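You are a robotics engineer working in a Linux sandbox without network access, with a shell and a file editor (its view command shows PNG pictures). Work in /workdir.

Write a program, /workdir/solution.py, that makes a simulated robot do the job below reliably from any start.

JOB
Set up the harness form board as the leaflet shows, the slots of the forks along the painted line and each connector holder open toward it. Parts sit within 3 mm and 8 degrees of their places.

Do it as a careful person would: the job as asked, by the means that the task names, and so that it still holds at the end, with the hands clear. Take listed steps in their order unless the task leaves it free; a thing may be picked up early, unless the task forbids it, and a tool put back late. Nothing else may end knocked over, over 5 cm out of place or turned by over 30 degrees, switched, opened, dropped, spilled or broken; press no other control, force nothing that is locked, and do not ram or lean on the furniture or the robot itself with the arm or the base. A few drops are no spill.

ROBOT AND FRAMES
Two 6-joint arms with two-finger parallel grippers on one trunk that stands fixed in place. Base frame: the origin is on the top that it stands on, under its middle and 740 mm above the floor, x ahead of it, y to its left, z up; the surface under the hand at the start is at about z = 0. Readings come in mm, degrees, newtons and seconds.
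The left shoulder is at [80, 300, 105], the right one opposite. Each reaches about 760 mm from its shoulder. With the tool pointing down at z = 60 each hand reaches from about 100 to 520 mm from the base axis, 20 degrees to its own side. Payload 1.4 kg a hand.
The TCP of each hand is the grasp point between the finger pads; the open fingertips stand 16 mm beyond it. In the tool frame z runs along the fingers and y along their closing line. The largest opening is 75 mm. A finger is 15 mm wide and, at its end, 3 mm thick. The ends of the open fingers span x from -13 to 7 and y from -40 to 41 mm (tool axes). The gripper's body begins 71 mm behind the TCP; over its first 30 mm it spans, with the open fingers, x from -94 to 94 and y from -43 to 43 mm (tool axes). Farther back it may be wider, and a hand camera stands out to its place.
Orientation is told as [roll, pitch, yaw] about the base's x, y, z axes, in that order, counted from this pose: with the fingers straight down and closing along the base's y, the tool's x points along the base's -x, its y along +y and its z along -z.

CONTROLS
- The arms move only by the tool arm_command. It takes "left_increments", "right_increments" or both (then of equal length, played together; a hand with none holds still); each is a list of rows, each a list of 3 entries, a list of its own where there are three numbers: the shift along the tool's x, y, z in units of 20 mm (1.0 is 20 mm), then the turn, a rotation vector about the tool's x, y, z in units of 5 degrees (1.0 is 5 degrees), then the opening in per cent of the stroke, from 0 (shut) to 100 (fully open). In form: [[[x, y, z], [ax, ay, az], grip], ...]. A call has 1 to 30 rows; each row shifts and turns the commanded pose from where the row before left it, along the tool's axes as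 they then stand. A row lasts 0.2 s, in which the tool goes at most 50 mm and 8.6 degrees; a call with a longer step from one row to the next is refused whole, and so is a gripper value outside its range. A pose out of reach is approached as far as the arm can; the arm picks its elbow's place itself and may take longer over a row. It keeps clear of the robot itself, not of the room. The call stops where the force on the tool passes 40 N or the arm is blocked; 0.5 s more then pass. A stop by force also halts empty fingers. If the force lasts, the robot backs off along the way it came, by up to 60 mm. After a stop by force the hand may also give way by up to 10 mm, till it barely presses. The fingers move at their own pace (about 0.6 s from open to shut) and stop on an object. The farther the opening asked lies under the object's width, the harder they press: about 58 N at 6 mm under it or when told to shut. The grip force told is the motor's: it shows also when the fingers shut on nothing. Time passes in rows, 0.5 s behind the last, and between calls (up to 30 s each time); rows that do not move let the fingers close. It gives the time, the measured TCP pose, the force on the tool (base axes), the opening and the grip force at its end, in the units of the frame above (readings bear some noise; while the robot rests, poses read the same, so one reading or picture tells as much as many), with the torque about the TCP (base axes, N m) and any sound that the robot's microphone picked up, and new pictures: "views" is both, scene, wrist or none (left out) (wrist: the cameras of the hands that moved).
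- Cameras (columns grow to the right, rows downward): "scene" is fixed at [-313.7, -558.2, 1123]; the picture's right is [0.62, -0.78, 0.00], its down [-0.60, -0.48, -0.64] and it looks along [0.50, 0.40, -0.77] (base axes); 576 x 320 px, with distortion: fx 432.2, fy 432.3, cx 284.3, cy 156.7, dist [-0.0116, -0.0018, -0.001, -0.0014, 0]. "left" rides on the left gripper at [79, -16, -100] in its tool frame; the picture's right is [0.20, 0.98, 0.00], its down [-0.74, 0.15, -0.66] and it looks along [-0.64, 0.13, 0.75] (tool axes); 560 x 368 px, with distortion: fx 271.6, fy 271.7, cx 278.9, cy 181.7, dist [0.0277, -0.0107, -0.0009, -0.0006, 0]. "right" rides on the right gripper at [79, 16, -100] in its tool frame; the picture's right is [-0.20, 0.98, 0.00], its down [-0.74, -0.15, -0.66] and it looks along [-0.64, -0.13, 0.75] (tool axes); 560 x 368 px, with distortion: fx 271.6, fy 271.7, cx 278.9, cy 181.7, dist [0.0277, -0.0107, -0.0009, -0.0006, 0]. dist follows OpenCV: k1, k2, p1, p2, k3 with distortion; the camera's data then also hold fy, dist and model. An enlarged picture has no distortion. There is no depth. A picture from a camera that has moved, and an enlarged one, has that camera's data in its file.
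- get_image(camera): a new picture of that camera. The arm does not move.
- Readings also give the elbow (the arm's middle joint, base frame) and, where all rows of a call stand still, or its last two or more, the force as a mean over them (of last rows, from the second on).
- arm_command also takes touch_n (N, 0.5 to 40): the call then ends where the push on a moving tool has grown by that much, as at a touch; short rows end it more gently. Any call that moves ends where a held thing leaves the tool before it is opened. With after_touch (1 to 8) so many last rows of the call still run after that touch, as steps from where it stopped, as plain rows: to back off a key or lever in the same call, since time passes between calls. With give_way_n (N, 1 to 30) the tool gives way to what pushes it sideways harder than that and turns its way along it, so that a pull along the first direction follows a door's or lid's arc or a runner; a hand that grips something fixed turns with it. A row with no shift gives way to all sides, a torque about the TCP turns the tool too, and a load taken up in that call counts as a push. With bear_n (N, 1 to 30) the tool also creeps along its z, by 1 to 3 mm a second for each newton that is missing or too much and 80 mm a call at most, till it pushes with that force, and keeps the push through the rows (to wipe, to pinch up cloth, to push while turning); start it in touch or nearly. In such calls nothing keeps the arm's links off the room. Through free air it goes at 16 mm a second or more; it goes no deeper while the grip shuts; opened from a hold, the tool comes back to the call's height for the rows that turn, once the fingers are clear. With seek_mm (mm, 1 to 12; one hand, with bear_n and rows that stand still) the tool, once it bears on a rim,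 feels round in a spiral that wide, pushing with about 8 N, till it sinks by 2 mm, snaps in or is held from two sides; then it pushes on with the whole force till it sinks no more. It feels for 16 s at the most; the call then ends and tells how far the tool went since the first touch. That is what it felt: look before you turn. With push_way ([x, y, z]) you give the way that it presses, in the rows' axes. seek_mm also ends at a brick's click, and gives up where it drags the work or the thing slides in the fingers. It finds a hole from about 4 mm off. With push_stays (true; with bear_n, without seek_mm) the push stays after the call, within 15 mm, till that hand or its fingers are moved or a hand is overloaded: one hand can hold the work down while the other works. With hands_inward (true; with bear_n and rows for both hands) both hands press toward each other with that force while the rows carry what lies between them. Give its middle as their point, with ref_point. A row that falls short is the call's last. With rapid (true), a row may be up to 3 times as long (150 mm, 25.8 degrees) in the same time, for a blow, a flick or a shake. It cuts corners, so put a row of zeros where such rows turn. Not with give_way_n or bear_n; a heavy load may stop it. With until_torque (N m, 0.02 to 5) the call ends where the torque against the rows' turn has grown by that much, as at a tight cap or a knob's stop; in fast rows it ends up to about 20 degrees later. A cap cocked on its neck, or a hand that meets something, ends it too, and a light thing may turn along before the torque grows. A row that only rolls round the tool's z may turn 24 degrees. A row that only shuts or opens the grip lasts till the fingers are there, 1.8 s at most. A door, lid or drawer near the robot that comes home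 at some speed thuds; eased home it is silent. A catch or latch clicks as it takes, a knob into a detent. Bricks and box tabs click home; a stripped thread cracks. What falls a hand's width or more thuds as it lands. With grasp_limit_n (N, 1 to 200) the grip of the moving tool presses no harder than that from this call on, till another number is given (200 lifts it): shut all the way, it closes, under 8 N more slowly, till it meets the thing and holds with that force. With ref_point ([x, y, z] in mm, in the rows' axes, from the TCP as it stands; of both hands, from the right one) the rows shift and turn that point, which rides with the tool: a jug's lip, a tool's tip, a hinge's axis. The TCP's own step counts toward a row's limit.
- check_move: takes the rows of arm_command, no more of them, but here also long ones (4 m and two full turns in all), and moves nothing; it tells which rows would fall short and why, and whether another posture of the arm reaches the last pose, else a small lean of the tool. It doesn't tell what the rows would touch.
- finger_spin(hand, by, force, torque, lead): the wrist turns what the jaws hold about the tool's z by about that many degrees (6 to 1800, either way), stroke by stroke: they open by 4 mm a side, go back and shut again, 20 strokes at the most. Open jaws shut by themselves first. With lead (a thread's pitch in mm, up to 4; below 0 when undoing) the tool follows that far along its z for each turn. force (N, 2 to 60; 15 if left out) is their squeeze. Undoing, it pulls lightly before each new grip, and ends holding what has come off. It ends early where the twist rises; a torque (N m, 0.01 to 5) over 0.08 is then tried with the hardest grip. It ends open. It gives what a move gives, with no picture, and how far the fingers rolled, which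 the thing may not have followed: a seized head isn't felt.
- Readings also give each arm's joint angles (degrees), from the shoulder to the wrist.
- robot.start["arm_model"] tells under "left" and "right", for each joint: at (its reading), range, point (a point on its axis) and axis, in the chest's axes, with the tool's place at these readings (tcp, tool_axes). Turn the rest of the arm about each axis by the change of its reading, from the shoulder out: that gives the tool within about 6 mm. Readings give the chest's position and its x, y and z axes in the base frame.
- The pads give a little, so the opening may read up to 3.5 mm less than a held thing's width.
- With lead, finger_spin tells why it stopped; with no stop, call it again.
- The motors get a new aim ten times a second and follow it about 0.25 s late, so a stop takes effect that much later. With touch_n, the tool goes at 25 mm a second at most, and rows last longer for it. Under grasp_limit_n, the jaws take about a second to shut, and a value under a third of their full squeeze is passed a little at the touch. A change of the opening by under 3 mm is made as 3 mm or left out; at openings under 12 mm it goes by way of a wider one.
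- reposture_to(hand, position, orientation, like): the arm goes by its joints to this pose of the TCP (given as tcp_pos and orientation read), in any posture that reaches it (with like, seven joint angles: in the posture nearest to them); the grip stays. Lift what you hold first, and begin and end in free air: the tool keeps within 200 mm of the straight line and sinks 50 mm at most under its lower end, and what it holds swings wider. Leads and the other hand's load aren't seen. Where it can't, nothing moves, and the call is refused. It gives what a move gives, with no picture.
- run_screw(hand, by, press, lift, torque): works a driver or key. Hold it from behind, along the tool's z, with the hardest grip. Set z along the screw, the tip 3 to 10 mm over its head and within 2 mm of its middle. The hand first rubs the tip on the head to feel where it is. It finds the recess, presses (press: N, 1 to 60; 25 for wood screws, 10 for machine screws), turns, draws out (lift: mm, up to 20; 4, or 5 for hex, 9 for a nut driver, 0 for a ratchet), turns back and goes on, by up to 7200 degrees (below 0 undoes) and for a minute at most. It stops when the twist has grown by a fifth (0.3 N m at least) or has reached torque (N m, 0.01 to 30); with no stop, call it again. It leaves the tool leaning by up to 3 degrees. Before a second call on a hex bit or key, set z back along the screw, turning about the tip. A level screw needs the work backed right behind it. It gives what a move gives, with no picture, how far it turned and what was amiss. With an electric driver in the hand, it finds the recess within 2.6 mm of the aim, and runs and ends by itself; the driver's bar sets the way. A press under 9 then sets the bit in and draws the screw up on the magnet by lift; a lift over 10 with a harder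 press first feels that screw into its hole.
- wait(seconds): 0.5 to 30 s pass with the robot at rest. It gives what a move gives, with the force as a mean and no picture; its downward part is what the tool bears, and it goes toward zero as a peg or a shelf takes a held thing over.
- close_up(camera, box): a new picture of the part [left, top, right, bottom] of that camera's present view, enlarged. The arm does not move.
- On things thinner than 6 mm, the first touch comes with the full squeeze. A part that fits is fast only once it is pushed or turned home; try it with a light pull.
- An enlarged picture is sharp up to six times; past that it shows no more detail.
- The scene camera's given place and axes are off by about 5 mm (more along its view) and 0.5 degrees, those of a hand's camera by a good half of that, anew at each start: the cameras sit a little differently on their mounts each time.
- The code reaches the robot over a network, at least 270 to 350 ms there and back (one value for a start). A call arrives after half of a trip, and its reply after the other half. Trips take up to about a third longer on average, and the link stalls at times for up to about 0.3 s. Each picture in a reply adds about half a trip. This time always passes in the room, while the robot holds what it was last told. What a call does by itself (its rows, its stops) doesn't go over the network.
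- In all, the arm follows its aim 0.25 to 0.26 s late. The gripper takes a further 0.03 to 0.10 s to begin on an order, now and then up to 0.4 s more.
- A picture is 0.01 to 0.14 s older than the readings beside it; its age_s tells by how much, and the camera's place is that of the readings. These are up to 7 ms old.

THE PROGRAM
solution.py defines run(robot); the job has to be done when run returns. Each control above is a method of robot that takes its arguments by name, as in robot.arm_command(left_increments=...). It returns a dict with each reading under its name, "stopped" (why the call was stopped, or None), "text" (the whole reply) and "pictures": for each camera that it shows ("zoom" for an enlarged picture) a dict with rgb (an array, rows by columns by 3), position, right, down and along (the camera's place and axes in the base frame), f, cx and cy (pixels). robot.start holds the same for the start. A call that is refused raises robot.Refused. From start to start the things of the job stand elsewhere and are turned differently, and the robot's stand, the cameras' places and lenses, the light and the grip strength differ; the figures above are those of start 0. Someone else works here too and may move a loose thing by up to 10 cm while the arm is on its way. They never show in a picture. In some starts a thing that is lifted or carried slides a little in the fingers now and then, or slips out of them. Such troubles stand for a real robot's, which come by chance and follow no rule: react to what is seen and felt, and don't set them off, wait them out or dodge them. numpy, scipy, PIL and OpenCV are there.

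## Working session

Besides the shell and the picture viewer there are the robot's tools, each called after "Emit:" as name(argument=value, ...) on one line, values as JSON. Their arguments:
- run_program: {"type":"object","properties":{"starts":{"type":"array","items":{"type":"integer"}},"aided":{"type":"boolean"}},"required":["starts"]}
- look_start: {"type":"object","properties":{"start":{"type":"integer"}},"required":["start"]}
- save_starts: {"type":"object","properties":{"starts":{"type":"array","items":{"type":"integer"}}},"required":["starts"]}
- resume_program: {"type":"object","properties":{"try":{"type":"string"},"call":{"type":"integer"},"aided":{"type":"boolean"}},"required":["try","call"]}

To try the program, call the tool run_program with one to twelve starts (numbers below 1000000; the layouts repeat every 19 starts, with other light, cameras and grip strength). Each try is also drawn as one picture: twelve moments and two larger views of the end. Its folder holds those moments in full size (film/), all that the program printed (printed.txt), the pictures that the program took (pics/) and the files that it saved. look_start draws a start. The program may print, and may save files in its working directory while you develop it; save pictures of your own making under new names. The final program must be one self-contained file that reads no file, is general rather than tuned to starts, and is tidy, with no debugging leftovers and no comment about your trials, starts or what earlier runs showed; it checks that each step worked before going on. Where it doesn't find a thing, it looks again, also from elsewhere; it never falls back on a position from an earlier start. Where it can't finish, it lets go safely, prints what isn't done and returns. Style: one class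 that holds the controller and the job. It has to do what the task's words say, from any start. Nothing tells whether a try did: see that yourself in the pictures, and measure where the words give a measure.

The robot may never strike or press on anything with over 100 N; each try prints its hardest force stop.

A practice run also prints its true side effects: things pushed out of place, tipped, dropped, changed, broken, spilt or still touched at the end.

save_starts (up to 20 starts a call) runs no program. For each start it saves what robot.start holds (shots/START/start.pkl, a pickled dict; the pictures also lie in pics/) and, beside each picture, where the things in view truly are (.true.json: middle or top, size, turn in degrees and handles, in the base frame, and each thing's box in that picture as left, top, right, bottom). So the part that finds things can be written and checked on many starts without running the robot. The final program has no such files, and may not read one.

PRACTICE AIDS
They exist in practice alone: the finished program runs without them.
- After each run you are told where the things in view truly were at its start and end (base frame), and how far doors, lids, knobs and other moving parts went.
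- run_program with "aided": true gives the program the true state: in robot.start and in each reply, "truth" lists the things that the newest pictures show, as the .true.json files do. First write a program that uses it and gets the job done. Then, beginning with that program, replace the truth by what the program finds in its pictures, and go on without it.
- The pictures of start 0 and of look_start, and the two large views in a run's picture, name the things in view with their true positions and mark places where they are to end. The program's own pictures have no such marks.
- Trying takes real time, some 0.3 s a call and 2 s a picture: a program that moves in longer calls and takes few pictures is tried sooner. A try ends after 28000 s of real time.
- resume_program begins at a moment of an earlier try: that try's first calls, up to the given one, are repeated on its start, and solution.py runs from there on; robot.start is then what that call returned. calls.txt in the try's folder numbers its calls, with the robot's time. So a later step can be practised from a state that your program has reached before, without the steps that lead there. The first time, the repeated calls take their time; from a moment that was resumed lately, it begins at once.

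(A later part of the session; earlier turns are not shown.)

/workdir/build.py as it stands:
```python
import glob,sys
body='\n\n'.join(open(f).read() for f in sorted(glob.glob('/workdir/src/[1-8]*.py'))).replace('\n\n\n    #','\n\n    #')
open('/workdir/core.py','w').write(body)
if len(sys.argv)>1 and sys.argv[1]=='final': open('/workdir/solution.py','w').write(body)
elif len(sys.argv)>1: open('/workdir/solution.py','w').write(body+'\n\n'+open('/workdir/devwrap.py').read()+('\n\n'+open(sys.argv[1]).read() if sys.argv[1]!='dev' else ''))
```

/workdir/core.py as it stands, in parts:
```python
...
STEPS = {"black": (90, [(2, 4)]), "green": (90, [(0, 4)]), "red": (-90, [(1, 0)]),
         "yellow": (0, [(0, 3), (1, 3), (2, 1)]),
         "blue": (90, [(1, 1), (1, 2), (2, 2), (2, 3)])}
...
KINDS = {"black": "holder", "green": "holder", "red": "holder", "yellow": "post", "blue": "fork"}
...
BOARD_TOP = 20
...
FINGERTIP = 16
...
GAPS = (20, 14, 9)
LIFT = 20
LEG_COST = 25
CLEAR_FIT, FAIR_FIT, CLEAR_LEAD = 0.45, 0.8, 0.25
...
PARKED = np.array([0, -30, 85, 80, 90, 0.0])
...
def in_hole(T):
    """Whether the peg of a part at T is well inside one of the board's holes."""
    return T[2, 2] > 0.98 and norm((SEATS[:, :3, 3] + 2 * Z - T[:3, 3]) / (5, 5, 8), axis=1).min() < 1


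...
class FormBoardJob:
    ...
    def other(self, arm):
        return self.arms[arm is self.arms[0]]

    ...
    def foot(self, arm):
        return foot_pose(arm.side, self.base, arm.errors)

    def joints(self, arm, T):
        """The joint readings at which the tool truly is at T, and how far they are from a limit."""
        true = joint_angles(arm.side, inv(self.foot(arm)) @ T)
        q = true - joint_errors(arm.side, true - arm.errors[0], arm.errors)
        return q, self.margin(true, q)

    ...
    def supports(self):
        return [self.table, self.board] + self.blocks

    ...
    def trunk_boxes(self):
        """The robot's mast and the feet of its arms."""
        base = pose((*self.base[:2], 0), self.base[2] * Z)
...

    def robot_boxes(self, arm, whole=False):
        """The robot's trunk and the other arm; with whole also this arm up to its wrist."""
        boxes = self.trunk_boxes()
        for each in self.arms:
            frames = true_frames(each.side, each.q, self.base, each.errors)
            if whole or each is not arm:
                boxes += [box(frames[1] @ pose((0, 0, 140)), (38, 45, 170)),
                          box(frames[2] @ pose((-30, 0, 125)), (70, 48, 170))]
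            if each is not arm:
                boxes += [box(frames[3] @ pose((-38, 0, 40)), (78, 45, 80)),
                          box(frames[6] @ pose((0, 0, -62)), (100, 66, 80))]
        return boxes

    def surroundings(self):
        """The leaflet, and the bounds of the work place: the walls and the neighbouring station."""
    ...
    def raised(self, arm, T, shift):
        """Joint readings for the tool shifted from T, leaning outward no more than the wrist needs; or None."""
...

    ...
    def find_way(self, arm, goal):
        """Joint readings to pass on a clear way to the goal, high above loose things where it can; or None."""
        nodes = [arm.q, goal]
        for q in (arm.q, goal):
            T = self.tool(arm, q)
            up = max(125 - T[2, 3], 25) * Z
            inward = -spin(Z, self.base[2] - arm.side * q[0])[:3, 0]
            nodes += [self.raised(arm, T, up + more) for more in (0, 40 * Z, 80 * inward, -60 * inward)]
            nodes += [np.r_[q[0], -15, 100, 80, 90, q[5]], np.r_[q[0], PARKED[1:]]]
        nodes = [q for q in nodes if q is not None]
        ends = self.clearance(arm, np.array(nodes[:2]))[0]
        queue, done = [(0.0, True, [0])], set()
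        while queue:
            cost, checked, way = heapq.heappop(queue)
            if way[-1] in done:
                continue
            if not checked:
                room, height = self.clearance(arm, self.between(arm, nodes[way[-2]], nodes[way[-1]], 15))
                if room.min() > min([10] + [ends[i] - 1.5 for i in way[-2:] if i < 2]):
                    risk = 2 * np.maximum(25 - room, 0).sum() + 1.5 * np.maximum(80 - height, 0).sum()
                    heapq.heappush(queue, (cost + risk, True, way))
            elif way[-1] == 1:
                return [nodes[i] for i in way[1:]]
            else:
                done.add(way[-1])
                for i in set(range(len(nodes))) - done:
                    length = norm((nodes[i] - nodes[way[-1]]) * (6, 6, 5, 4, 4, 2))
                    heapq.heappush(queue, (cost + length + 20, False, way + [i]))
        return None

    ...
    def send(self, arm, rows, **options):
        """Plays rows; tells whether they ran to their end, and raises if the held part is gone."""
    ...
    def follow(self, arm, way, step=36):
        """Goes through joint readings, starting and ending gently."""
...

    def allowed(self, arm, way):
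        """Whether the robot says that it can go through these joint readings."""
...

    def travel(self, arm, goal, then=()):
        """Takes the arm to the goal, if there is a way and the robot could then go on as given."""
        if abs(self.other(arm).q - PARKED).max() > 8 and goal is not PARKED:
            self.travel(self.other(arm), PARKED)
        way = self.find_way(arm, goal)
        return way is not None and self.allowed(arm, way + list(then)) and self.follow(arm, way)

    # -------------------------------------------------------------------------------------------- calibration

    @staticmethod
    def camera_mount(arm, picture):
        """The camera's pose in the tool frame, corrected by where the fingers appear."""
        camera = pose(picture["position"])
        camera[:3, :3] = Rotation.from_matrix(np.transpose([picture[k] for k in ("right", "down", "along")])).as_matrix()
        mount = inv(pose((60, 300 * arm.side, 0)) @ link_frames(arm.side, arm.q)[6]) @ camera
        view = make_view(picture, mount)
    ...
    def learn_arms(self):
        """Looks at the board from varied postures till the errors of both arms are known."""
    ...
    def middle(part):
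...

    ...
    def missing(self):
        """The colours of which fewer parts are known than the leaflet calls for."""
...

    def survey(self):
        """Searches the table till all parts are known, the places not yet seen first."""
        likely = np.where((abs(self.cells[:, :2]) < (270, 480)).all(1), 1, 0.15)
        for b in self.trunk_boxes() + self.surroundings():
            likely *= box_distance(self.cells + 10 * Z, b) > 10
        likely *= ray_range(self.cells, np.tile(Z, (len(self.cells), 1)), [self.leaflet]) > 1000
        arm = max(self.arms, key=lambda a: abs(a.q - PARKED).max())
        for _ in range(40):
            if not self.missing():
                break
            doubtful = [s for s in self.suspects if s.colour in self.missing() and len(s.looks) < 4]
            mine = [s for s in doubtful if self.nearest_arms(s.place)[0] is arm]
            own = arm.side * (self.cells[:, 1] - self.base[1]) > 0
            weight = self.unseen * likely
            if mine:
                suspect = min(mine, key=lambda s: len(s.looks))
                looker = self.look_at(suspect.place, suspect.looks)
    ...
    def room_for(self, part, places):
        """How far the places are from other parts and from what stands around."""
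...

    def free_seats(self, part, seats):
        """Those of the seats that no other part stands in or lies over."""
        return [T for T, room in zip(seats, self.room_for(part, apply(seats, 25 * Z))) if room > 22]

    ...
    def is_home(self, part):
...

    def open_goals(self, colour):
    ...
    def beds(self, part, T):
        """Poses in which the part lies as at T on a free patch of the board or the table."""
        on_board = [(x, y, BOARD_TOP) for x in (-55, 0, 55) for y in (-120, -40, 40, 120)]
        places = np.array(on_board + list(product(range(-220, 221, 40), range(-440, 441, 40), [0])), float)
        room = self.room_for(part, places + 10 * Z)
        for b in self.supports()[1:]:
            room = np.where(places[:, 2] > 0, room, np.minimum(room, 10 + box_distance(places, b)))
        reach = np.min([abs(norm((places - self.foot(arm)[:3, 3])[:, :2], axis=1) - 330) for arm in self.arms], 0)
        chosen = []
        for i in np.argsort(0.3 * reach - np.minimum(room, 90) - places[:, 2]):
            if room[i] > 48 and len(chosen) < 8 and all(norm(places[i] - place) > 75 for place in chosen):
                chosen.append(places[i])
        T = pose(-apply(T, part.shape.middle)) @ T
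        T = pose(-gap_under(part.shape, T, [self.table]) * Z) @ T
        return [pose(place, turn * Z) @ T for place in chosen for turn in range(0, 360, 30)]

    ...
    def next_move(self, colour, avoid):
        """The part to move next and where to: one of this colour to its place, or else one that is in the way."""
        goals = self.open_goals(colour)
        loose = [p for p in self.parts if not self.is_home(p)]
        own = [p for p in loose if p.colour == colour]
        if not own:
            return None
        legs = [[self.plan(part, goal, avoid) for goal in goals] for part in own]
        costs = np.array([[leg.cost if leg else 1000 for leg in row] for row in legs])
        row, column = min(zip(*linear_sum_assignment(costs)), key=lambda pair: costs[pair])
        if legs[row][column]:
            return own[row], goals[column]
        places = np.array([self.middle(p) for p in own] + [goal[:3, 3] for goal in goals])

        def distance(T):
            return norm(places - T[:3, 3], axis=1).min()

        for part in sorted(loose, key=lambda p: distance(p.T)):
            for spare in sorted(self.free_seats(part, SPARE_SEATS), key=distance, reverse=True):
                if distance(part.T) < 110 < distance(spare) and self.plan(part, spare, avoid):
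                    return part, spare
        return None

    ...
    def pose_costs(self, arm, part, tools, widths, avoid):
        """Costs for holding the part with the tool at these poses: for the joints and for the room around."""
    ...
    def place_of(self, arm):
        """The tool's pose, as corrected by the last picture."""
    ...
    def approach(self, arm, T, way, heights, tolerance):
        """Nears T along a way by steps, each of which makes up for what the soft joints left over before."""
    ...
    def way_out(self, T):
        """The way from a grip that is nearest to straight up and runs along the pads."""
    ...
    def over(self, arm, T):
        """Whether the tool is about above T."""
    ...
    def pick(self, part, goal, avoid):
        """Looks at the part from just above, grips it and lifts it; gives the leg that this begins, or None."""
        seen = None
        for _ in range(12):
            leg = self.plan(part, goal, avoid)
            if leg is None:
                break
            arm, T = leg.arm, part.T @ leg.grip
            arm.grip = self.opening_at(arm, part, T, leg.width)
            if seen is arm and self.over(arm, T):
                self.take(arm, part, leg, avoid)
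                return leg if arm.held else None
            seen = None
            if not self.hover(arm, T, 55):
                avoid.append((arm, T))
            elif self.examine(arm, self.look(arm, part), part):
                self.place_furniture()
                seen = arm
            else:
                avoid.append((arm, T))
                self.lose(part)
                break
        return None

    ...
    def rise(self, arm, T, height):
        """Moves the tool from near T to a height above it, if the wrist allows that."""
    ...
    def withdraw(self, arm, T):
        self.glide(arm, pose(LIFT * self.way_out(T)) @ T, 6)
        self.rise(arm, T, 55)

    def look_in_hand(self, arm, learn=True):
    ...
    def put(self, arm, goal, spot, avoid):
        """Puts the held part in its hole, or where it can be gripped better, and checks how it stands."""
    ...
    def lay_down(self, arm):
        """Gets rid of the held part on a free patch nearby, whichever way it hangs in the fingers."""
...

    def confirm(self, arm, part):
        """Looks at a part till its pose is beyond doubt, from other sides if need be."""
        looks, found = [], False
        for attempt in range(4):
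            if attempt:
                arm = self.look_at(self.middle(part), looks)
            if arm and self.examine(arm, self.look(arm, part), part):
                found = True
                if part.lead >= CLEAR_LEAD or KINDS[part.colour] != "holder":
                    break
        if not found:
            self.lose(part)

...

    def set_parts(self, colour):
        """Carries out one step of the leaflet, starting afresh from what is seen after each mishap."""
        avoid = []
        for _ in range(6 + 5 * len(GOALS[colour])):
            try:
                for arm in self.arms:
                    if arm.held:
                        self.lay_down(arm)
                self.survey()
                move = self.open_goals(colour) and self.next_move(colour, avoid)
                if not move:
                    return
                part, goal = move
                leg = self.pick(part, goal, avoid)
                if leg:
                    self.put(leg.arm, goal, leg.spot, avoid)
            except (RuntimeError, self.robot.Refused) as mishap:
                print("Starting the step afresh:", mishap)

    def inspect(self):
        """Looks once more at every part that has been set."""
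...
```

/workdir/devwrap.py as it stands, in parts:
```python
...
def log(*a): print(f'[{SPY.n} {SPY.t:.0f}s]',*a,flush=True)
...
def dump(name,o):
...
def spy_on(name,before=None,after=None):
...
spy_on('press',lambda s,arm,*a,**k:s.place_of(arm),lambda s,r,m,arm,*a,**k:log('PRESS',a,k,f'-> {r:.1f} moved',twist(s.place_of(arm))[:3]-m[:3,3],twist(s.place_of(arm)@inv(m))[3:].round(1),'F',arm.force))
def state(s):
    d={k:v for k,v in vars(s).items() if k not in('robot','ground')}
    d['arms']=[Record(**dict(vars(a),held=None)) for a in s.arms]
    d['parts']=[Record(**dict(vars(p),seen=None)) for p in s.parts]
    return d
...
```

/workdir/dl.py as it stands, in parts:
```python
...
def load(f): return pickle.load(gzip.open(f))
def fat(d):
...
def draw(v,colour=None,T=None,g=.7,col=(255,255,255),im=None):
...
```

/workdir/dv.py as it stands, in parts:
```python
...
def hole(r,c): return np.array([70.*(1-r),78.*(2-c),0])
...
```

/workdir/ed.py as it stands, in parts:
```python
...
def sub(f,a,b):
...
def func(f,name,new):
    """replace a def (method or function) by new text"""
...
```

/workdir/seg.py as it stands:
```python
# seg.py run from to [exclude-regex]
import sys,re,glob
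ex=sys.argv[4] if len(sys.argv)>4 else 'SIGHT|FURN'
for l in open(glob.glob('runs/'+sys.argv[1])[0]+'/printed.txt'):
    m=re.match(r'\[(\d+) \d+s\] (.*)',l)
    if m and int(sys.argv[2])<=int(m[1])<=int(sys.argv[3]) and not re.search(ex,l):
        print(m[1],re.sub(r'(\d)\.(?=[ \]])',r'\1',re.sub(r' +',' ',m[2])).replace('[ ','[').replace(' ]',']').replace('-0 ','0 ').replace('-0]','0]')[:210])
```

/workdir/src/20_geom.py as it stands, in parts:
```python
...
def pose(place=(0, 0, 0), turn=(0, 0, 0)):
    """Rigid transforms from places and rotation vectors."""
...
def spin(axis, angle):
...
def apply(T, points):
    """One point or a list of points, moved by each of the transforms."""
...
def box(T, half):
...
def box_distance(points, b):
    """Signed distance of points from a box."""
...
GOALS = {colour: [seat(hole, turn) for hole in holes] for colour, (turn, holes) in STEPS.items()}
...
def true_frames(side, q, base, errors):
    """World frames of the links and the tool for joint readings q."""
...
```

```bash
cd /workdir && python seg.py '018_start2' 150 216 'SIGHT|FURN|BLOB'; echo; python seg.py '018_start4' 270 284; echo;  python seg.py '018_start4' 410 440 'SIGHT|FURN|BLOB|glide'; echo; python seg.py '018_start14' 60 97 'SIGHT|FURN|BLOB|glide'
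```

```text
151 ID green at [70 -156.7 27.1] tilt 0.8 yaw 90.0 | err [-0.1 -0.9 0.1] dtilt 0.8 dyaw 0.1 doubt 0.30 lead 0.25 [0 1 0.73] dist 155 0.3s
151 NEXT red 0.1s ('red at [-132.8 262.9 21.3] tilt 0.0 yaw 0.9 | err [0.5 -0.5 -0.7] dtilt 0.0 dyaw 0.0', array([0., 156]))
151 PLAN red 0.1s 41 ['left lean 10 close 0 tip [-1 0 28] -> [0 156 5] up']
157 ID red at [-132.7 263.8 21.7] tilt 1.8 yaw 1.5 | err [0.5 0.4 -0.3] dtilt 1.8 dyaw 0.6 doubt 0.14 lead 0.25 [0 0.97 0.29] dist 204 0.3s
157 PLAN red 0.1s 40 ['left lean 10 close 0 tip [-1 0 28] -> [0 156 5] up']
159 glide True miss [-0.2 0.4 -1] [-0.1 -0.1 0.3] F [3.3 0.3 1.1] op 49.5 
160 glide True miss [0.4 -0.7 0] [0 0.1 -0.1] F [-0.3 1.5 2.1] op 49.5 
161 REPLY ["left hand out of reach, approached as far as the arm can: row 1 (row 1: the arm would meet the robot's body; short by 4.0 mm and 0.0 degrees)"]
161 glide False miss [0.2 -0.5 4.5] [0 0.1 0] F [0 0.1 2.3] op 49.5 
162 FINGERS 50.0 -> 49.5 0.0 F [-0.3 0.3 1.4]
163 glide True miss [0.3 -0.2 -1.7] [0 0 0.1] F [0 0.2 -2.4] op 49.5 
164 TAKE None []
164 NEXT red 0.3s ('red at [-132.6 263.8 21.3] tilt 0.0 yaw 1.5 | err [0.7 0.5 -0.7] dtilt 0.0 dyaw 0.6', array([0., 156]))
164 PLAN red 0.3s 113 ['left lean 25 close -90 tip [0 1 26] -> [-70 156 5] up', 'left lean 0 close 0 tip [0 0 22] -> [0 156 5] up']
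168 ID red at [-130.9 262.4 19.8] tilt 2.8 yaw 1.4 | err [2.3 -0.9 -2.2] dtilt 2.8 dyaw 0.5 doubt 0.28 lead 0.25 [0 0.9 0.38] dist 205 0.3s
168 PLAN red 0.3s 107 ['left lean 30 close -90 tip [0 1 26] -> [-70 78 5] up', 'left lean 0 close 0 tip [0 0 22] -> [0 156 5] up']
170 glide True miss [0.2 0.5 0.1] [0.2 0.1 -0.2] F [0.4 -0.1 1.6] op 45.5 
171 glide True miss [0.9 -0.8 -0.3] [0.3 0 -0.2] F [0.1 1.1 1.3] op 45.5 
172 glide True miss [-0.1 0.8 0.8] [0.1 -0.1 0.1] F [0.2 -0.3 0.7] op 45.5 
173 glide True miss [0.2 -0.7 -0.2] [0.1 -0.2 0.1] F [0.5 1.5 1.4] op 45.5 
174 FINGERS 0 -> 31.4 58.8 F [3 -2.3 0.8]
175 glide True miss [0.6 -0.8 -2.2] [-0.2 -0.3 0.1] F [-0.3 -0.5 -3.6] op 31.4 
175 TAKE None ['left']
179 HELD red change [-0.1 -0.1 1.7 -0.2 0 -0.1] doubt 0.31 lead 0.25 [0 0.87 0.41] 0.1s red at [-71.6 80.3 58.6] tilt 1.3 yaw -90.1 | err [0 0.6 0.6] dtilt 0.3 dyaw 0.0
180 glide True miss [-0.5 -0.5 -0.4] [0.4 0.1 -0.3] F [0.8 0.8 1.3] op 31.4 
181 glide True miss [0.1 -0.1 0] [-0.2 0 0.1] F [-0.5 0.5 2.1] op 31.4 
182 PRESS (7,) {'rows': 10} -> 6.2 moved [1.12 0.4 -16.36] [0 -0.4 0] F [-3 0.4 -0.4]
183 PRESS (16,) {'rows': 6} -> 5.4 moved [0.32 0.4 -0.95] [-0.1 -0.8 0.1] F [-16.8 2.1 15.7]
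185 HELD red change [-0.2 0.1 -0.2 -0.1 0 0.1] doubt 0.27 lead 0.25 [0 0.93 0.48] 0.1s red at [-69.1 78 27.5] tilt 1.2 yaw -90.1 | err [0.6 0.5 0.5] dtilt 1.2 dyaw 0.1
185 INSERT True ['left']
186 FINGERS 52.0 -> 52.2 0.0 F [-0.2 1 -0.8]
187 glide True miss [2.4 0.1 -6.2] [0 0.5 0.4] F [-0.8 -0.8 -2.9] op 52.2 
188 RELEASE None []
190 ID red at [-69.9 77.2 27.5] tilt 2.0 yaw -89.9 | err [-0.2 -0.3 0.5] dtilt 2.0 dyaw 0.2 doubt 0.31 lead 0.25 [0 0.85 0.39] dist 203 0.3s
190 NEXT red 0.2s ('red at [-70 78 26.5] tilt 0.0 yaw -90.0 | err [-0.3 0.5 -0.5] dtilt 0.0 dyaw 0.1', array([0., 156]))
190 PLAN red 0.2s 37 ['left lean 0 close 0 tip [0 0 22] -> [0 156 5] up']
194 ID red at [-69.1 77.5 26.1] tilt 1.6 yaw -89.8 | err [0.7 0 -0.9] dtilt 1.6 dyaw 0.3 doubt 0.29 lead 0.25 [0 0.87 0.35] dist 194 0.3s
194 PLAN red 0.2s 33 ['left lean 0 close 0 tip [0 0 22] -> [0 156 5] up']
196 glide True miss [-0.2 -0.1 0.2] [0 0.1 0.1] F [0.6 0.8 2.5] op 49.3 
197 glide True miss [0.2 0.4 0.8] [-0.1 0.1 0.2] F [-0.4 0.6 1.6] op 49.3 
198 glide True miss [-0.6 -0.3 -0.4] [-0.1 0 -0.2] F [0.3 1.2 2.4] op 49.3 
199 glide True miss [0.2 0.3 0.1] [0 0.1 0] F [1.3 -1.6 1.9] op 49.3 
200 FINGERS 0 -> 29.1 58.9 F [-3.2 4 0]
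201 glide True miss [0.5 -0.9 -2] [0 0 0] F [0.5 -0.5 -3.2] op 29.1 
201 TAKE None ['left']
205 HELD red change [0.6 0 0.9 0 0.6 -0.2] doubt 0.23 lead 0.25 [0 0.95 0.39] 0.1s red at [-1.1 155 59.7] tilt 0.5 yaw -90.1 | err [0 0.4 0.7] dtilt -0.5 dyaw 0.1
206 glide True miss [0.9 0.7 0.7] [0.4 0.3 0] F [-0.1 -1 1.2] op 29.1 
207 glide True miss [-0.3 0.6 -1.5] [0 0.2 -0.3] F [4.5 -3.1 0.5] op 29.1 
208 PRESS (7,) {'rows': 10} -> 5.1 moved [-0.08 0.6 -15.86] [0 -0.2 0.1] F [0.5 -2.6 11.6]
210 HELD red change [-0.1 0 -0.1 0.1 0.6 -0.1] doubt 0.31 lead 0.25 [0 0.96 0.65] 0.1s red at [-0.3 156.5 27.2] tilt 0.6 yaw -90.5 | err [0.6 -0.1 0.2] dtilt -0.4 dyaw -0.3
210 INSERT True ['left']
211 FINGERS 50.0 -> 50.2 0.1 F [0.6 -0.7 1.9]
212 glide True miss [0.5 -1 -4.8] [0 0 -0.2] F [0.3 -0.4 -2.5] op 50.2 
213 RELEASE None []
215 ID red at [0.1 156.1 26.3] tilt 1.3 yaw -90.3 | err [1 -0.5 -0.7] dtilt 1.3 dyaw -0.2 doubt 0.21 lead 0.25 [0 0.93 0.32] dist 192 0.3s
215 NEXT yellow 6.3s ('yellow at [-180.5 -106.6 30.2] tilt 0.0 yaw -115.8 | err [0.4 -0.9 -0.8] dtilt 0.0 dyaw 1.3', array([-70., 78]))
215 PLAN yellow 0.4s 34 ['left lean -20 close 0 tip [4 0 48] -> [-70 78 5] up']

270 RELEASE None []
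272 ID yellow at [-0.5 -77.5 35.5] tilt 1.4 yaw 0.9 | err [-0.9 0.2 -0.5] dtilt 1.4 dyaw 0.9 doubt 0.23 lead 0.25 [0.01 0.95 0.32] dist 187 0.3s
272 NEXT yellow 6.3s ('yellow at [190.2 -232.3 30.2] tilt 0.0 yaw 91.8 | err [0.7 0.5 -0.8] dtilt 0.0 dyaw -0.2', array([70., -78]))
272 PLAN yellow 6.2s 137 ['right lean -45 close -90 tip [0 -1 57] -> [-24 -40 31] bed', 'left lean -50 close -90 tip [0 -4 55] -> [70 -78 5] up']
277 LOSE yellow [190 -232 30]
277 INSPECT [190 -232 30] 0
280 BLOB right yellow [204 -230 22] True
281 ID yellow at [188.2 -231 30.3] tilt 1.7 yaw 2.4 | err [-1.3 1.8 -0.7] dtilt 1.7 dyaw 0.4 doubt 0.26 lead 0.00 [0 0.9 0.37] dist 227 0.5s
281 NEXT yellow 0.3s ('yellow at [188.3 -231 30.2] tilt 0.0 yaw 2.4 | err [-1.2 1.8 -0.8] dtilt 0.0 dyaw 0.4', array([70., -78]))
281 PLAN yellow 0.2s 33 ['right lean -20 close 30 tip [3 2 48] -> [70 -78 5] up']

411 ID blue at [180.2 441.3 8.9] tilt 89.9 yaw 174.3 up [1 -0.02 0] | err [-3.5 0.8 0.9] dtilt -0.1 doubt 0.36 lead 0.25 [0.01 0.79 0.24] dist 169 0.2s
411 NEXT blue 0.1s ('blue at [180.3 440.6 7.9] tilt 90.0 yaw -95.7 up [1 0 0] | err [-3.4 0.1 -0.1] dtilt 0.0', array([0., 78]))
411 PLAN blue 0.1s 71 ['left lean -55 close 180 tip [-1 0 27] -> [0 78 5] up']
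415 ID blue at [180.4 440.9 9.8] tilt 92.1 yaw -117.6 up [1 -0.02 -0.04] | err [-3.3 0.4 1.8] dtilt 2.1 doubt 0.41 lead 0.25 [0 0.96 0.87] dist 195 0.3s
415 PLAN blue 0.1s 67 ['left lean -55 close 180 tip [-1 0 27] -> [0 78 5] up']
421 FINGERS 0 -> 25.1 56.1 F [-4.2 0.3 0.8]
422 TAKE None ['left']
426 HELD blue change [1.3 0.1 -0.3 -0.1 -0.5 0] doubt 0.38 lead 0.25 [0.02 0.82 0.27] 0.0s blue at [-1.2 80.6 68.9] tilt 0.6 yaw 90.2 | err [-1.8 1.1 -1.1] dtilt 0.6 dyaw 0.2
430 PRESS (7,) {'rows': 10} -> 14.6 moved [-1.39 0.59 -8.1] [-0.5 0.6 -0.1] F [-1.2 8.8 13.2]
431 PRESS (6, 8) {} -> 11.3 moved [2.12 0.16 -3.22] [0.5 1.3 -6] F [-7.4 0.1 4.4]
432 PRESS (16,) {'rows': 6} -> 9.9 moved [-0.91 -0.43 -1.68] [-1.1 0.7 -0.3] F [-5.2 11.1 16.8]
434 HELD blue change [0 0 0 0 0 0] doubt 5.40 lead 0.25 [1 0 1] 0.2s blue at [-1.3 77.8 40.4] tilt 2.7 yaw 83.7 | err [-3.8 -0.7 -2.6] dtilt 0.7 dyaw -2.3
435 PRESS (6, np.float64(-6.0)) {} -> 4.3 moved [-1.21 -0.46 -5.44] [0.7 -2.2 4.3] F [4.3 -1.4 0.5]
435 INSERT True ['left']
436 FINGERS 46.0 -> 46.4 0.1 F [-2.1 1.5 -0.1]
438 RELEASE None []
440 ID blue at [0.1 78 35.2] tilt 0.7 yaw 90.9 | err [-1.4 0.5 -0.8] dtilt 0.7 dyaw 0.9 doubt 0.43 lead 0.25 [0.03 0.93 0.59] dist 145 0.2s
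440 INSPECT [70 -156 26] 0

65 ID yellow at [-216.4 284.5 28.8] tilt 1.2 yaw 179.5 | err [2 -1.5 -2.2] dtilt 1.2 dyaw -0.6 doubt 0.29 lead 0.04 [0 0.93 0.51] dist 239 0.4s
65 NEXT black 0.2s ('black at [153.9 -249.7 21.3] tilt 0.0 yaw -160.0 | err [0 0.1 -0.7] dtilt 0.0 dyaw 0.0', array([-70., -156]))
65 PLAN black 0.2s 54 ['right lean 0 close -90 tip [0 0 22] -> [-70 -156 5] up']
71 ID black at [153.6 -250.1 22.5] tilt 0.4 yaw -160.0 | err [-0.4 -0.2 0.5] dtilt 0.4 dyaw -0.1 doubt 0.15 lead 0.25 [0 0.97 0.23] dist 189 0.3s
71 PLAN black 0.2s 54 ['right lean 0 close 90 tip [0 0 22] -> [-70 -156 5] up']
75 ID black at [154.4 -250.9 22.6] tilt 0.6 yaw -160.2 | err [0.4 -1 0.6] dtilt 0.6 dyaw -0.2 doubt 0.26 lead 0.25 [0.03 1 0.33] dist 188 0.3s
75 PLAN black 0.2s 52 ['right lean 0 close 90 tip [0 0 22] -> [-70 -156 5] up']
81 FINGERS 0 -> 31.3 55.8 F [0.2 -0.5 -0.3]
82 TAKE None ['right']
87 HELD black change [-0.1 0.6 0.3 0.2 0 0] doubt 0.92 lead 0.18 [0.08 0.48 0.13] 1.0s black at [-71 -157.2 59.5] tilt 0.2 yaw 90.0 | err [-2.1 0.5 -2.5] dtilt 0.2 dyaw -0.1
90 PRESS (7,) {'rows': 10} -> 2.1 moved [1.15 0.02 -19.15] [0 0 -0.1] F [-3.2 0.2 8.6]
92 HELD black change [0.1 0.6 0.4 0.2 0 0] doubt 0.65 lead 0.23 [0.02 0.5 0.16] 1.2s black at [-70.9 -155.7 24.1] tilt 0.1 yaw 90.1 | err [-1.9 1 -2.9] dtilt 0.1 dyaw 0.0
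92 INSERT True ['right']
93 FINGERS 52.0 -> 52.4 0.1 F [-1 0 1.1]
95 RELEASE None []
97 ID black at [-69.5 -155.8 27] tilt 0.7 yaw 90.4 | err [-0.3 -0.1 0] dtilt 0.7 dyaw 0.3 doubt 0.21 lead 0.25 [0.02 0.98 0.24] dist 187 0.3s
97 NEXT green 0.3s ('green at [11.7 -214.5 17.1] tilt 48.3 yaw -38.9 up [-0.11 0.74 0.66] | err [0.3 0.1 0.1] dtilt 0.3', array([70., -156]))
97 PLAN green 0.3s 99 ['right lean 10 close 90 tip [0 -1 22] -> [-70 -78 5] up', 'right lean -5 close 0 tip [1 0 22] -> [70 -156 5] up']
```

View /workdir/runs/018_start2/film.png

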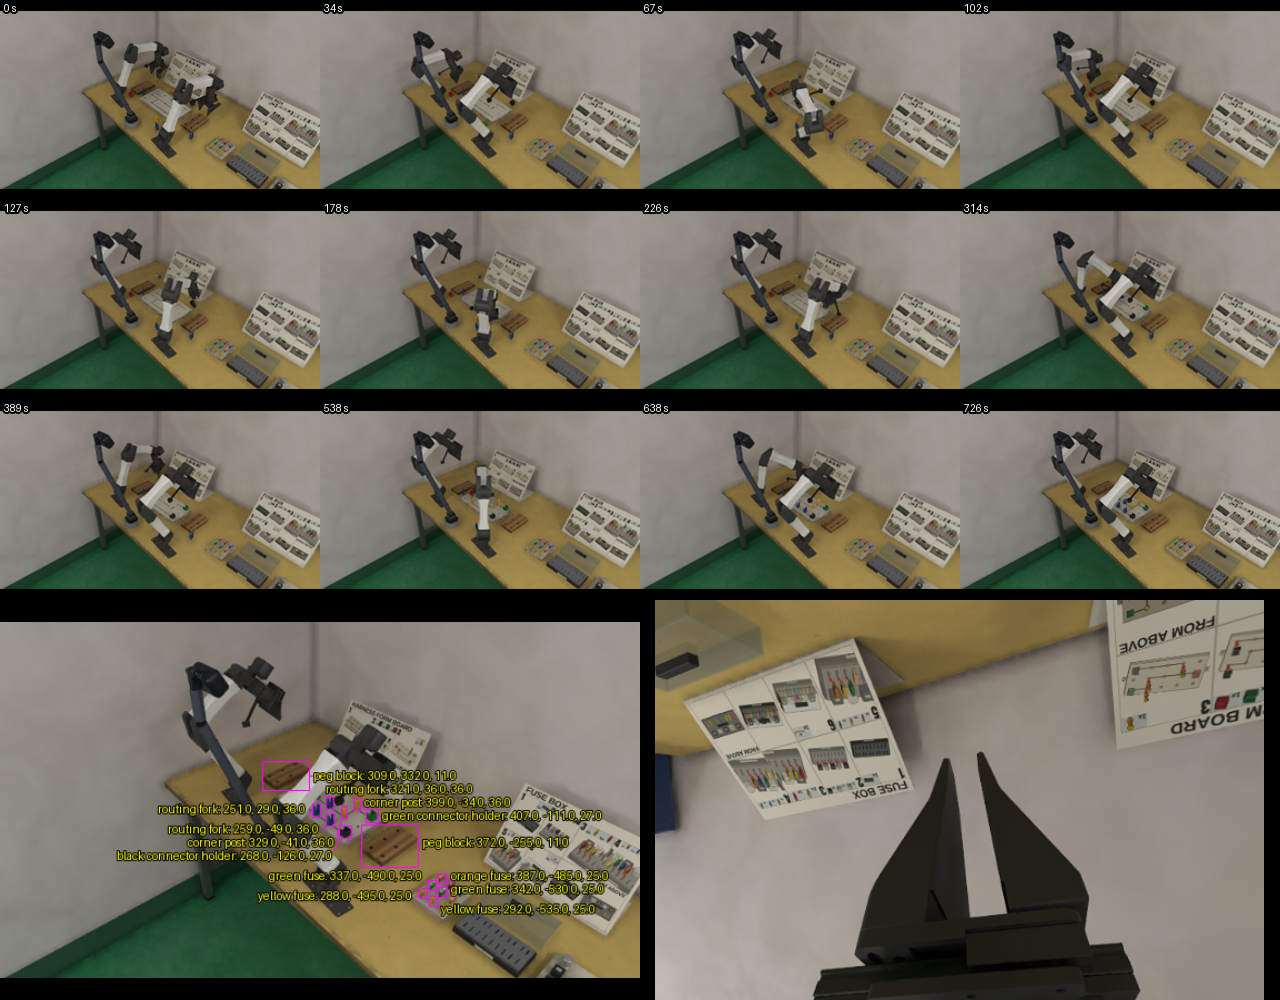

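```bash
cd /workdir && ls runs/018_start4 | grep -E '_0(27[3-9]|43[2-4])'; cat hs.py; cat > t12.py <<'E'
from dl import *
ims=[]
for f in sys.argv[1:]:
    d=load(glob.glob('runs/'+f+'*')[0]); v=fat(d.get('view',d))
    im=draw(v,d.get('colour'),d['T'] if 'view' in d else None)
    dm=cv2.applyColorMap(np.clip(v.depth/2,0,255).astype(np.uint8),cv2.COLORMAP_JET)
    ims.append(np.hstack([im,dm]))
cv2.imwrite('tmp/m.png',np.vstack(ims)[...,::-1])
E
python t12.py 018_start4/raw_027[67] 018_start4/held_0434; python seg.py 018_start4 0 272 'xxx' | grep BLOB
```

```text
held_0434.pkz
raw_0277.pkz
raw_0433.pkz
from dl import *
ims=[]
for a in sys.argv[1:]:
    r,ns=a.split(':')
    for n in ns.split(','):
        f=[x for x in glob.glob(f'runs/{r}/*_{int(n):04d}.pkz') if 'raw' not in x and 'state' not in x][0]
        d=load(f); v=fat(d['view']); ims.append(text(draw(v,d['colour'],d['T']),f"{r.split('start')[-1]}:{n} {d['doubt']:.2f}"))
lib.sheet(ims,4 if len(ims)>6 else 3,f=.62)
21 BLOB left green [42 -215 22] True
22 BLOB left red [-24 218 22] False
22 BLOB left blue [82 -426 23] False
22 BLOB left blue [1 -422 21] False
22 BLOB left blue [-237 50 22] False
25 BLOB left black [-138 -190 21] True
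26 BLOB left red [-30 234 20] False
26 BLOB left blue [5 -407 26] False
26 BLOB left blue [79 -407 22] False
29 BLOB left red [-25 241 22] False
29 BLOB left blue [82 -418 24] False
41 BLOB right red [-20 231 22] False
41 BLOB right yellow [-107 267 21] False
41 BLOB right blue [80 -417 22] False
41 BLOB right blue [-231 49 21] False
41 BLOB right blue [-1 -411 22] False
44 BLOB right red [-25 235 22] False
44 BLOB right yellow [214 374 19] False
44 BLOB right blue [2 -404 24] False
44 BLOB right blue [83 -416 23] False
47 BLOB right red [-27 233 21] True
48 BLOB right yellow [-112 277 23] False
48 BLOB right yellow [202 399 16] False
51 BLOB right yellow [-111 285 23] False
51 BLOB right blue [-230 56 23] True
55 BLOB right yellow [218 -228 23] True
56 BLOB right blue [15 -417 22] True
57 BLOB right blue [86 -412 24] False
60 BLOB right blue [85 -411 24] True
69 BLOB left yellow [176 363 21] False
72 BLOB left yellow [-106 298 23] True
73 BLOB left yellow [152 348 22] False
73 BLOB left blue [142 288 22] True
77 BLOB left yellow [165 338 21] True
127 BLOB right black [-94 78 42] False
163 BLOB left green [-375 -224 13] False
183 BLOB left black [72 180 42] False
```

View /workdir/tmp/m.png

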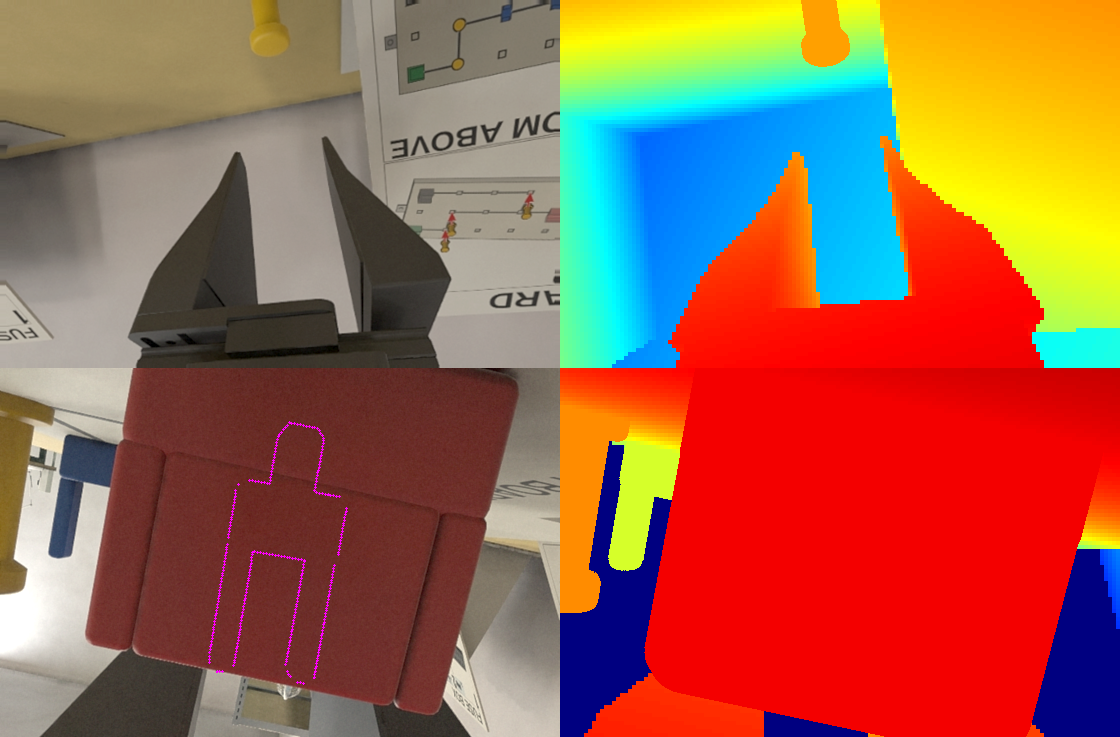

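```bash
cd /workdir && cat > e9.py <<'E'
from ed import *
func(J,'robot_boxes','''
    def robot_boxes(self, arm, whole=False):
        """The robot's trunk and the other arm, which is parked while this one works; with whole also this one."""
        boxes = self.trunk_boxes()
        for each in self.arms:
            frames = true_frames(each.side, each.q if each is arm else PARKED, self.base, each.errors)
            if whole or each is not arm:
                boxes += [box(frames[1] @ pose((0, 0, 140)), (38, 45, 170)),
                          box(frames[2] @ pose((-30, 0, 125)), (70, 48, 170))]
            if each is not arm:
                boxes += [box(frames[3] @ pose((-38, 0, 40)), (78, 45, 80)),
                          box(frames[6] @ pose((0, 0, -62)), (100, 66, 80))]
        return boxes
''')
sub(J,"nodes += [np.r_[q[0], -15, 100, 80, 90, q[5]], np.r_[q[0], PARKED[1:]]]","nodes += [np.r_[q[0], -15, 100, 80, 90, q[5]], np.r_[q[0], PARKED[1:]], np.r_[PARKED[:5], q[5]]]")
func(J,'travel','''
    def travel(self, arm, goal, then=()):
        """Takes the arm to the goal, if there is a way and the robot could then go on as given."""
        way = self.find_way(arm, goal)
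        return (way is not None and (goal is PARKED or self.park(self.other(arm)))
                and self.allowed(arm, way + list(then)) and self.follow(arm, way))

    def park(self, arm):
        """Folds the arm up out of the way, rising out of a tight place first if need be."""
        for _ in range(4):
            if abs(arm.q - PARKED).max() < 8 or self.travel(arm, PARKED):
                return True
            self.rise(arm, self.place_of(arm), 30)
        return False
''')
func(K,'hover','''
    def hover(self, arm, T, height, back=0):
        """Takes the tool to a place above T, and back from it along the fingers, from which it can go down to T."""
        out = self.way_out(T)
        above = self.raised(arm, T, height * out - back * T[:3, 2])
        return above is not None and self.travel(arm, above, self.joints(arm, np.array([pose(LIFT * out) @ T, T]))[0])
''')
sub(K,"if seen is arm and self.over(arm, T):","if seen is arm and self.over(arm, T @ pose(-STAND_OFF * Z)):")
sub(K,"if not self.hover(arm, T, 55):","if not self.hover(arm, T, LIFT + 5, STAND_OFF):")
sub(H,"LIFT = 20\n","LIFT, STAND_OFF = 20, 30\n")
sub(K,"        self.rise(arm, T, 55)\n","        self.rise(arm, T @ pose(-STAND_OFF * Z), LIFT + 5)\n")
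sub(J,'''    def survey(self):
        """Searches the table till all parts are known, the places not yet seen first."""''','''    def survey(self, patience):
        """Searches the table till all parts are known or so many looks are spent, the places not yet seen first."""''')
sub(J,"        for _ in range(40):\n            if not self.missing():","        for _ in range(patience):\n            if not self.missing():")
sub(K,'''    def confirm(self, arm, part):''','''    def drag(self, part):
        """Drags a part toward more room, with the shut fingertips on top of it."""
        top = np.r_[apply(part.T, 23 * Z)[:2], apply(part.T, part.shape.corners)[:, 2].max() + 5]
        ways = apply(spin(Z, np.arange(0, 360, 15)), 40 * X)
        places = self.middle(part) + np.multiply.outer((0.3, 1), ways)
        room = self.room_for(part, places).clip(None, 60)
        for b in self.supports()[1:] if self.middle(part)[2] < BOARD_TOP + 5 else ():
            room = np.minimum(room, box_distance(places, b))
        way = ways[np.argmax(room.sum(0) - 0.2 * self.awkwardness(places[1]))]
        tools = np.array([pose(top, turn * Z) @ spin(Y, 180 + lean) @ pose(-FINGERTIP * Z)
                          for turn in range(0, 360, 20) for lean in range(-60, 31, 15)])
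        costs = np.array([sum(self.pose_costs(arm, part, T, np.zeros(len(T)), []) for T in (tools, pose(way) @ tools))
                          for arm in self.arms])
        for choice in np.argsort(costs, axis=None)[:min(8, np.isfinite(costs).sum())]:
            arm, T = self.arms[choice // len(tools)], tools[choice % len(tools)]
            arm.grip = 0
            if self.hover(arm, T, LIFT + 10) and self.approach(arm, T, Z, (10, 0), 3):
                rows = [[(share * way @ T[:3, :3] / 20).tolist(), [0, 0, 0], 0] for share in [0] * 6 + [0.1] * 10]
                self.send(arm, rows, bear_n=3, push_way=(-T[2, :3]).tolist())
                self.withdraw(arm, pose(way) @ T)
                part.T, part.lead = pose(way / 2) @ part.T, 0
                self.confirm(None, part)
                return

    def confirm(self, arm, part):''')
sub(K,'''        reach = np.min([abs(norm((places - self.foot(arm)[:3, 3])[:, :2], axis=1) - 330) for arm in self.arms], 0)
''','')
sub(K,"np.argsort(0.3 * reach - ","np.argsort(0.3 * self.awkwardness(places) - ")
sub(K,'''    def free_seats(self''','''    def awkwardness(self, places):
        """How far the places are from the distance at which an arm works best."""
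        return np.min([abs(norm((places - self.foot(arm)[:3, 3])[:, :2], axis=1) - 330) for arm in self.arms], 0)

    def free_seats(self''')
func(K,'set_parts','''
    def work_on(self, colour, avoid):
        """Moves one part for a step of the leaflet; tells whether there was a move to make."""
        self.empty_hands()
        self.survey(25 if colour in self.missing() else 3)
        move = self.next_move(colour, avoid)
        if move:
            part, goal = move
            leg = self.pick(part, goal, avoid)
            if leg:
                self.put(leg.arm, goal, leg.spot, avoid)
        return bool(move)

    def loosen(self, colour, by_dragging):
        """Looks again at the loose parts that hold up a step, or drags those that are not in a hole."""
        goals = np.reshape(self.open_goals(colour), (-1, 4, 4))[:, :3, 3]
        for part in [p for p in self.parts if not self.is_home(p)]:
            if part.colour == colour or (norm(goals - self.middle(part), axis=1) < 60).any():
                if by_dragging and not in_hole(part.T):
                    self.drag(part)
                else:
                    self.confirm(None, part)

    def set_parts(self, colour):
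        """Carries out one step of the leaflet, starting afresh from what is seen after each mishap."""
        avoid, standstills = [], 0
        for _ in range(10 + 6 * len(GOALS[colour])):
            if not self.open_goals(colour) or standstills == 6:
                return
            try:
                if not self.work_on(colour, avoid):
                    avoid, standstills = [], standstills + 1
                    self.loosen(colour, by_dragging=standstills % 2 == 0)
            except Exception as mishap:
                print("Starting the step afresh:", mishap)

    def empty_hands(self):
        for arm in self.arms:
            if arm.held:
                self.lay_down(arm)
''')
sub(K,'''        if not own:
            return None''','''        if not own or not goals:
            return None''')
func(K,'run','''
    def set_up_board(self):
        self.learn_arms()
        self.survey(40)
        for _ in range(3):
            for colour in STEPS:
                self.set_parts(colour)
            self.inspect()
            if not any(self.open_goals(colour) for colour in STEPS):
                return

    def park_arms(self):
        for arm in self.arms:
            self.park(arm)

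    def run(self):
        for stage in (self.set_up_board, self.empty_hands, self.park_arms):
            try:
                stage()
            except Exception as mishap:
                print("Stopped:", mishap)
        for colour in STEPS:
            if self.open_goals(colour):
                print(f"Not done: {len(self.open_goals(colour))} {colour} {KINDS[colour]}(s) not set")
''')
sub('devwrap.py',"def state(s):","""def _tb_on(name):
    f=getattr(FormBoardJob,name)
    def g(self,*a,**k):
        try: return f(self,*a,**k)
        except Exception as e:
            if not isinstance(e,RuntimeError): print('TRACE',_tb.format_exc()[-1200:].replace('\\n',' | '))
            raise
    setattr(FormBoardJob,name,g)
for _n in('work_on','loosen','set_up_board'): _tb_on(_n)
spy_on('loosen',lambda s,*a,**k:(log('NUDGE',a,k),dump('state',state(s))))
def state(s):""")
E
python e9.py && python build.py dev && python -c "import core"
```

```text
(no output)
```

```bash
cd /workdir && python - <<'E'
from ed import *
sub(K,'''            if arm.held:
                self.lay_down(arm)

    def inspect''','''            if arm.held:
                self.rise(arm, self.place_of(arm), LIFT)
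                self.lay_down(arm)

    def inspect''')
E
python build.py dev
```

```text
(no output)
```

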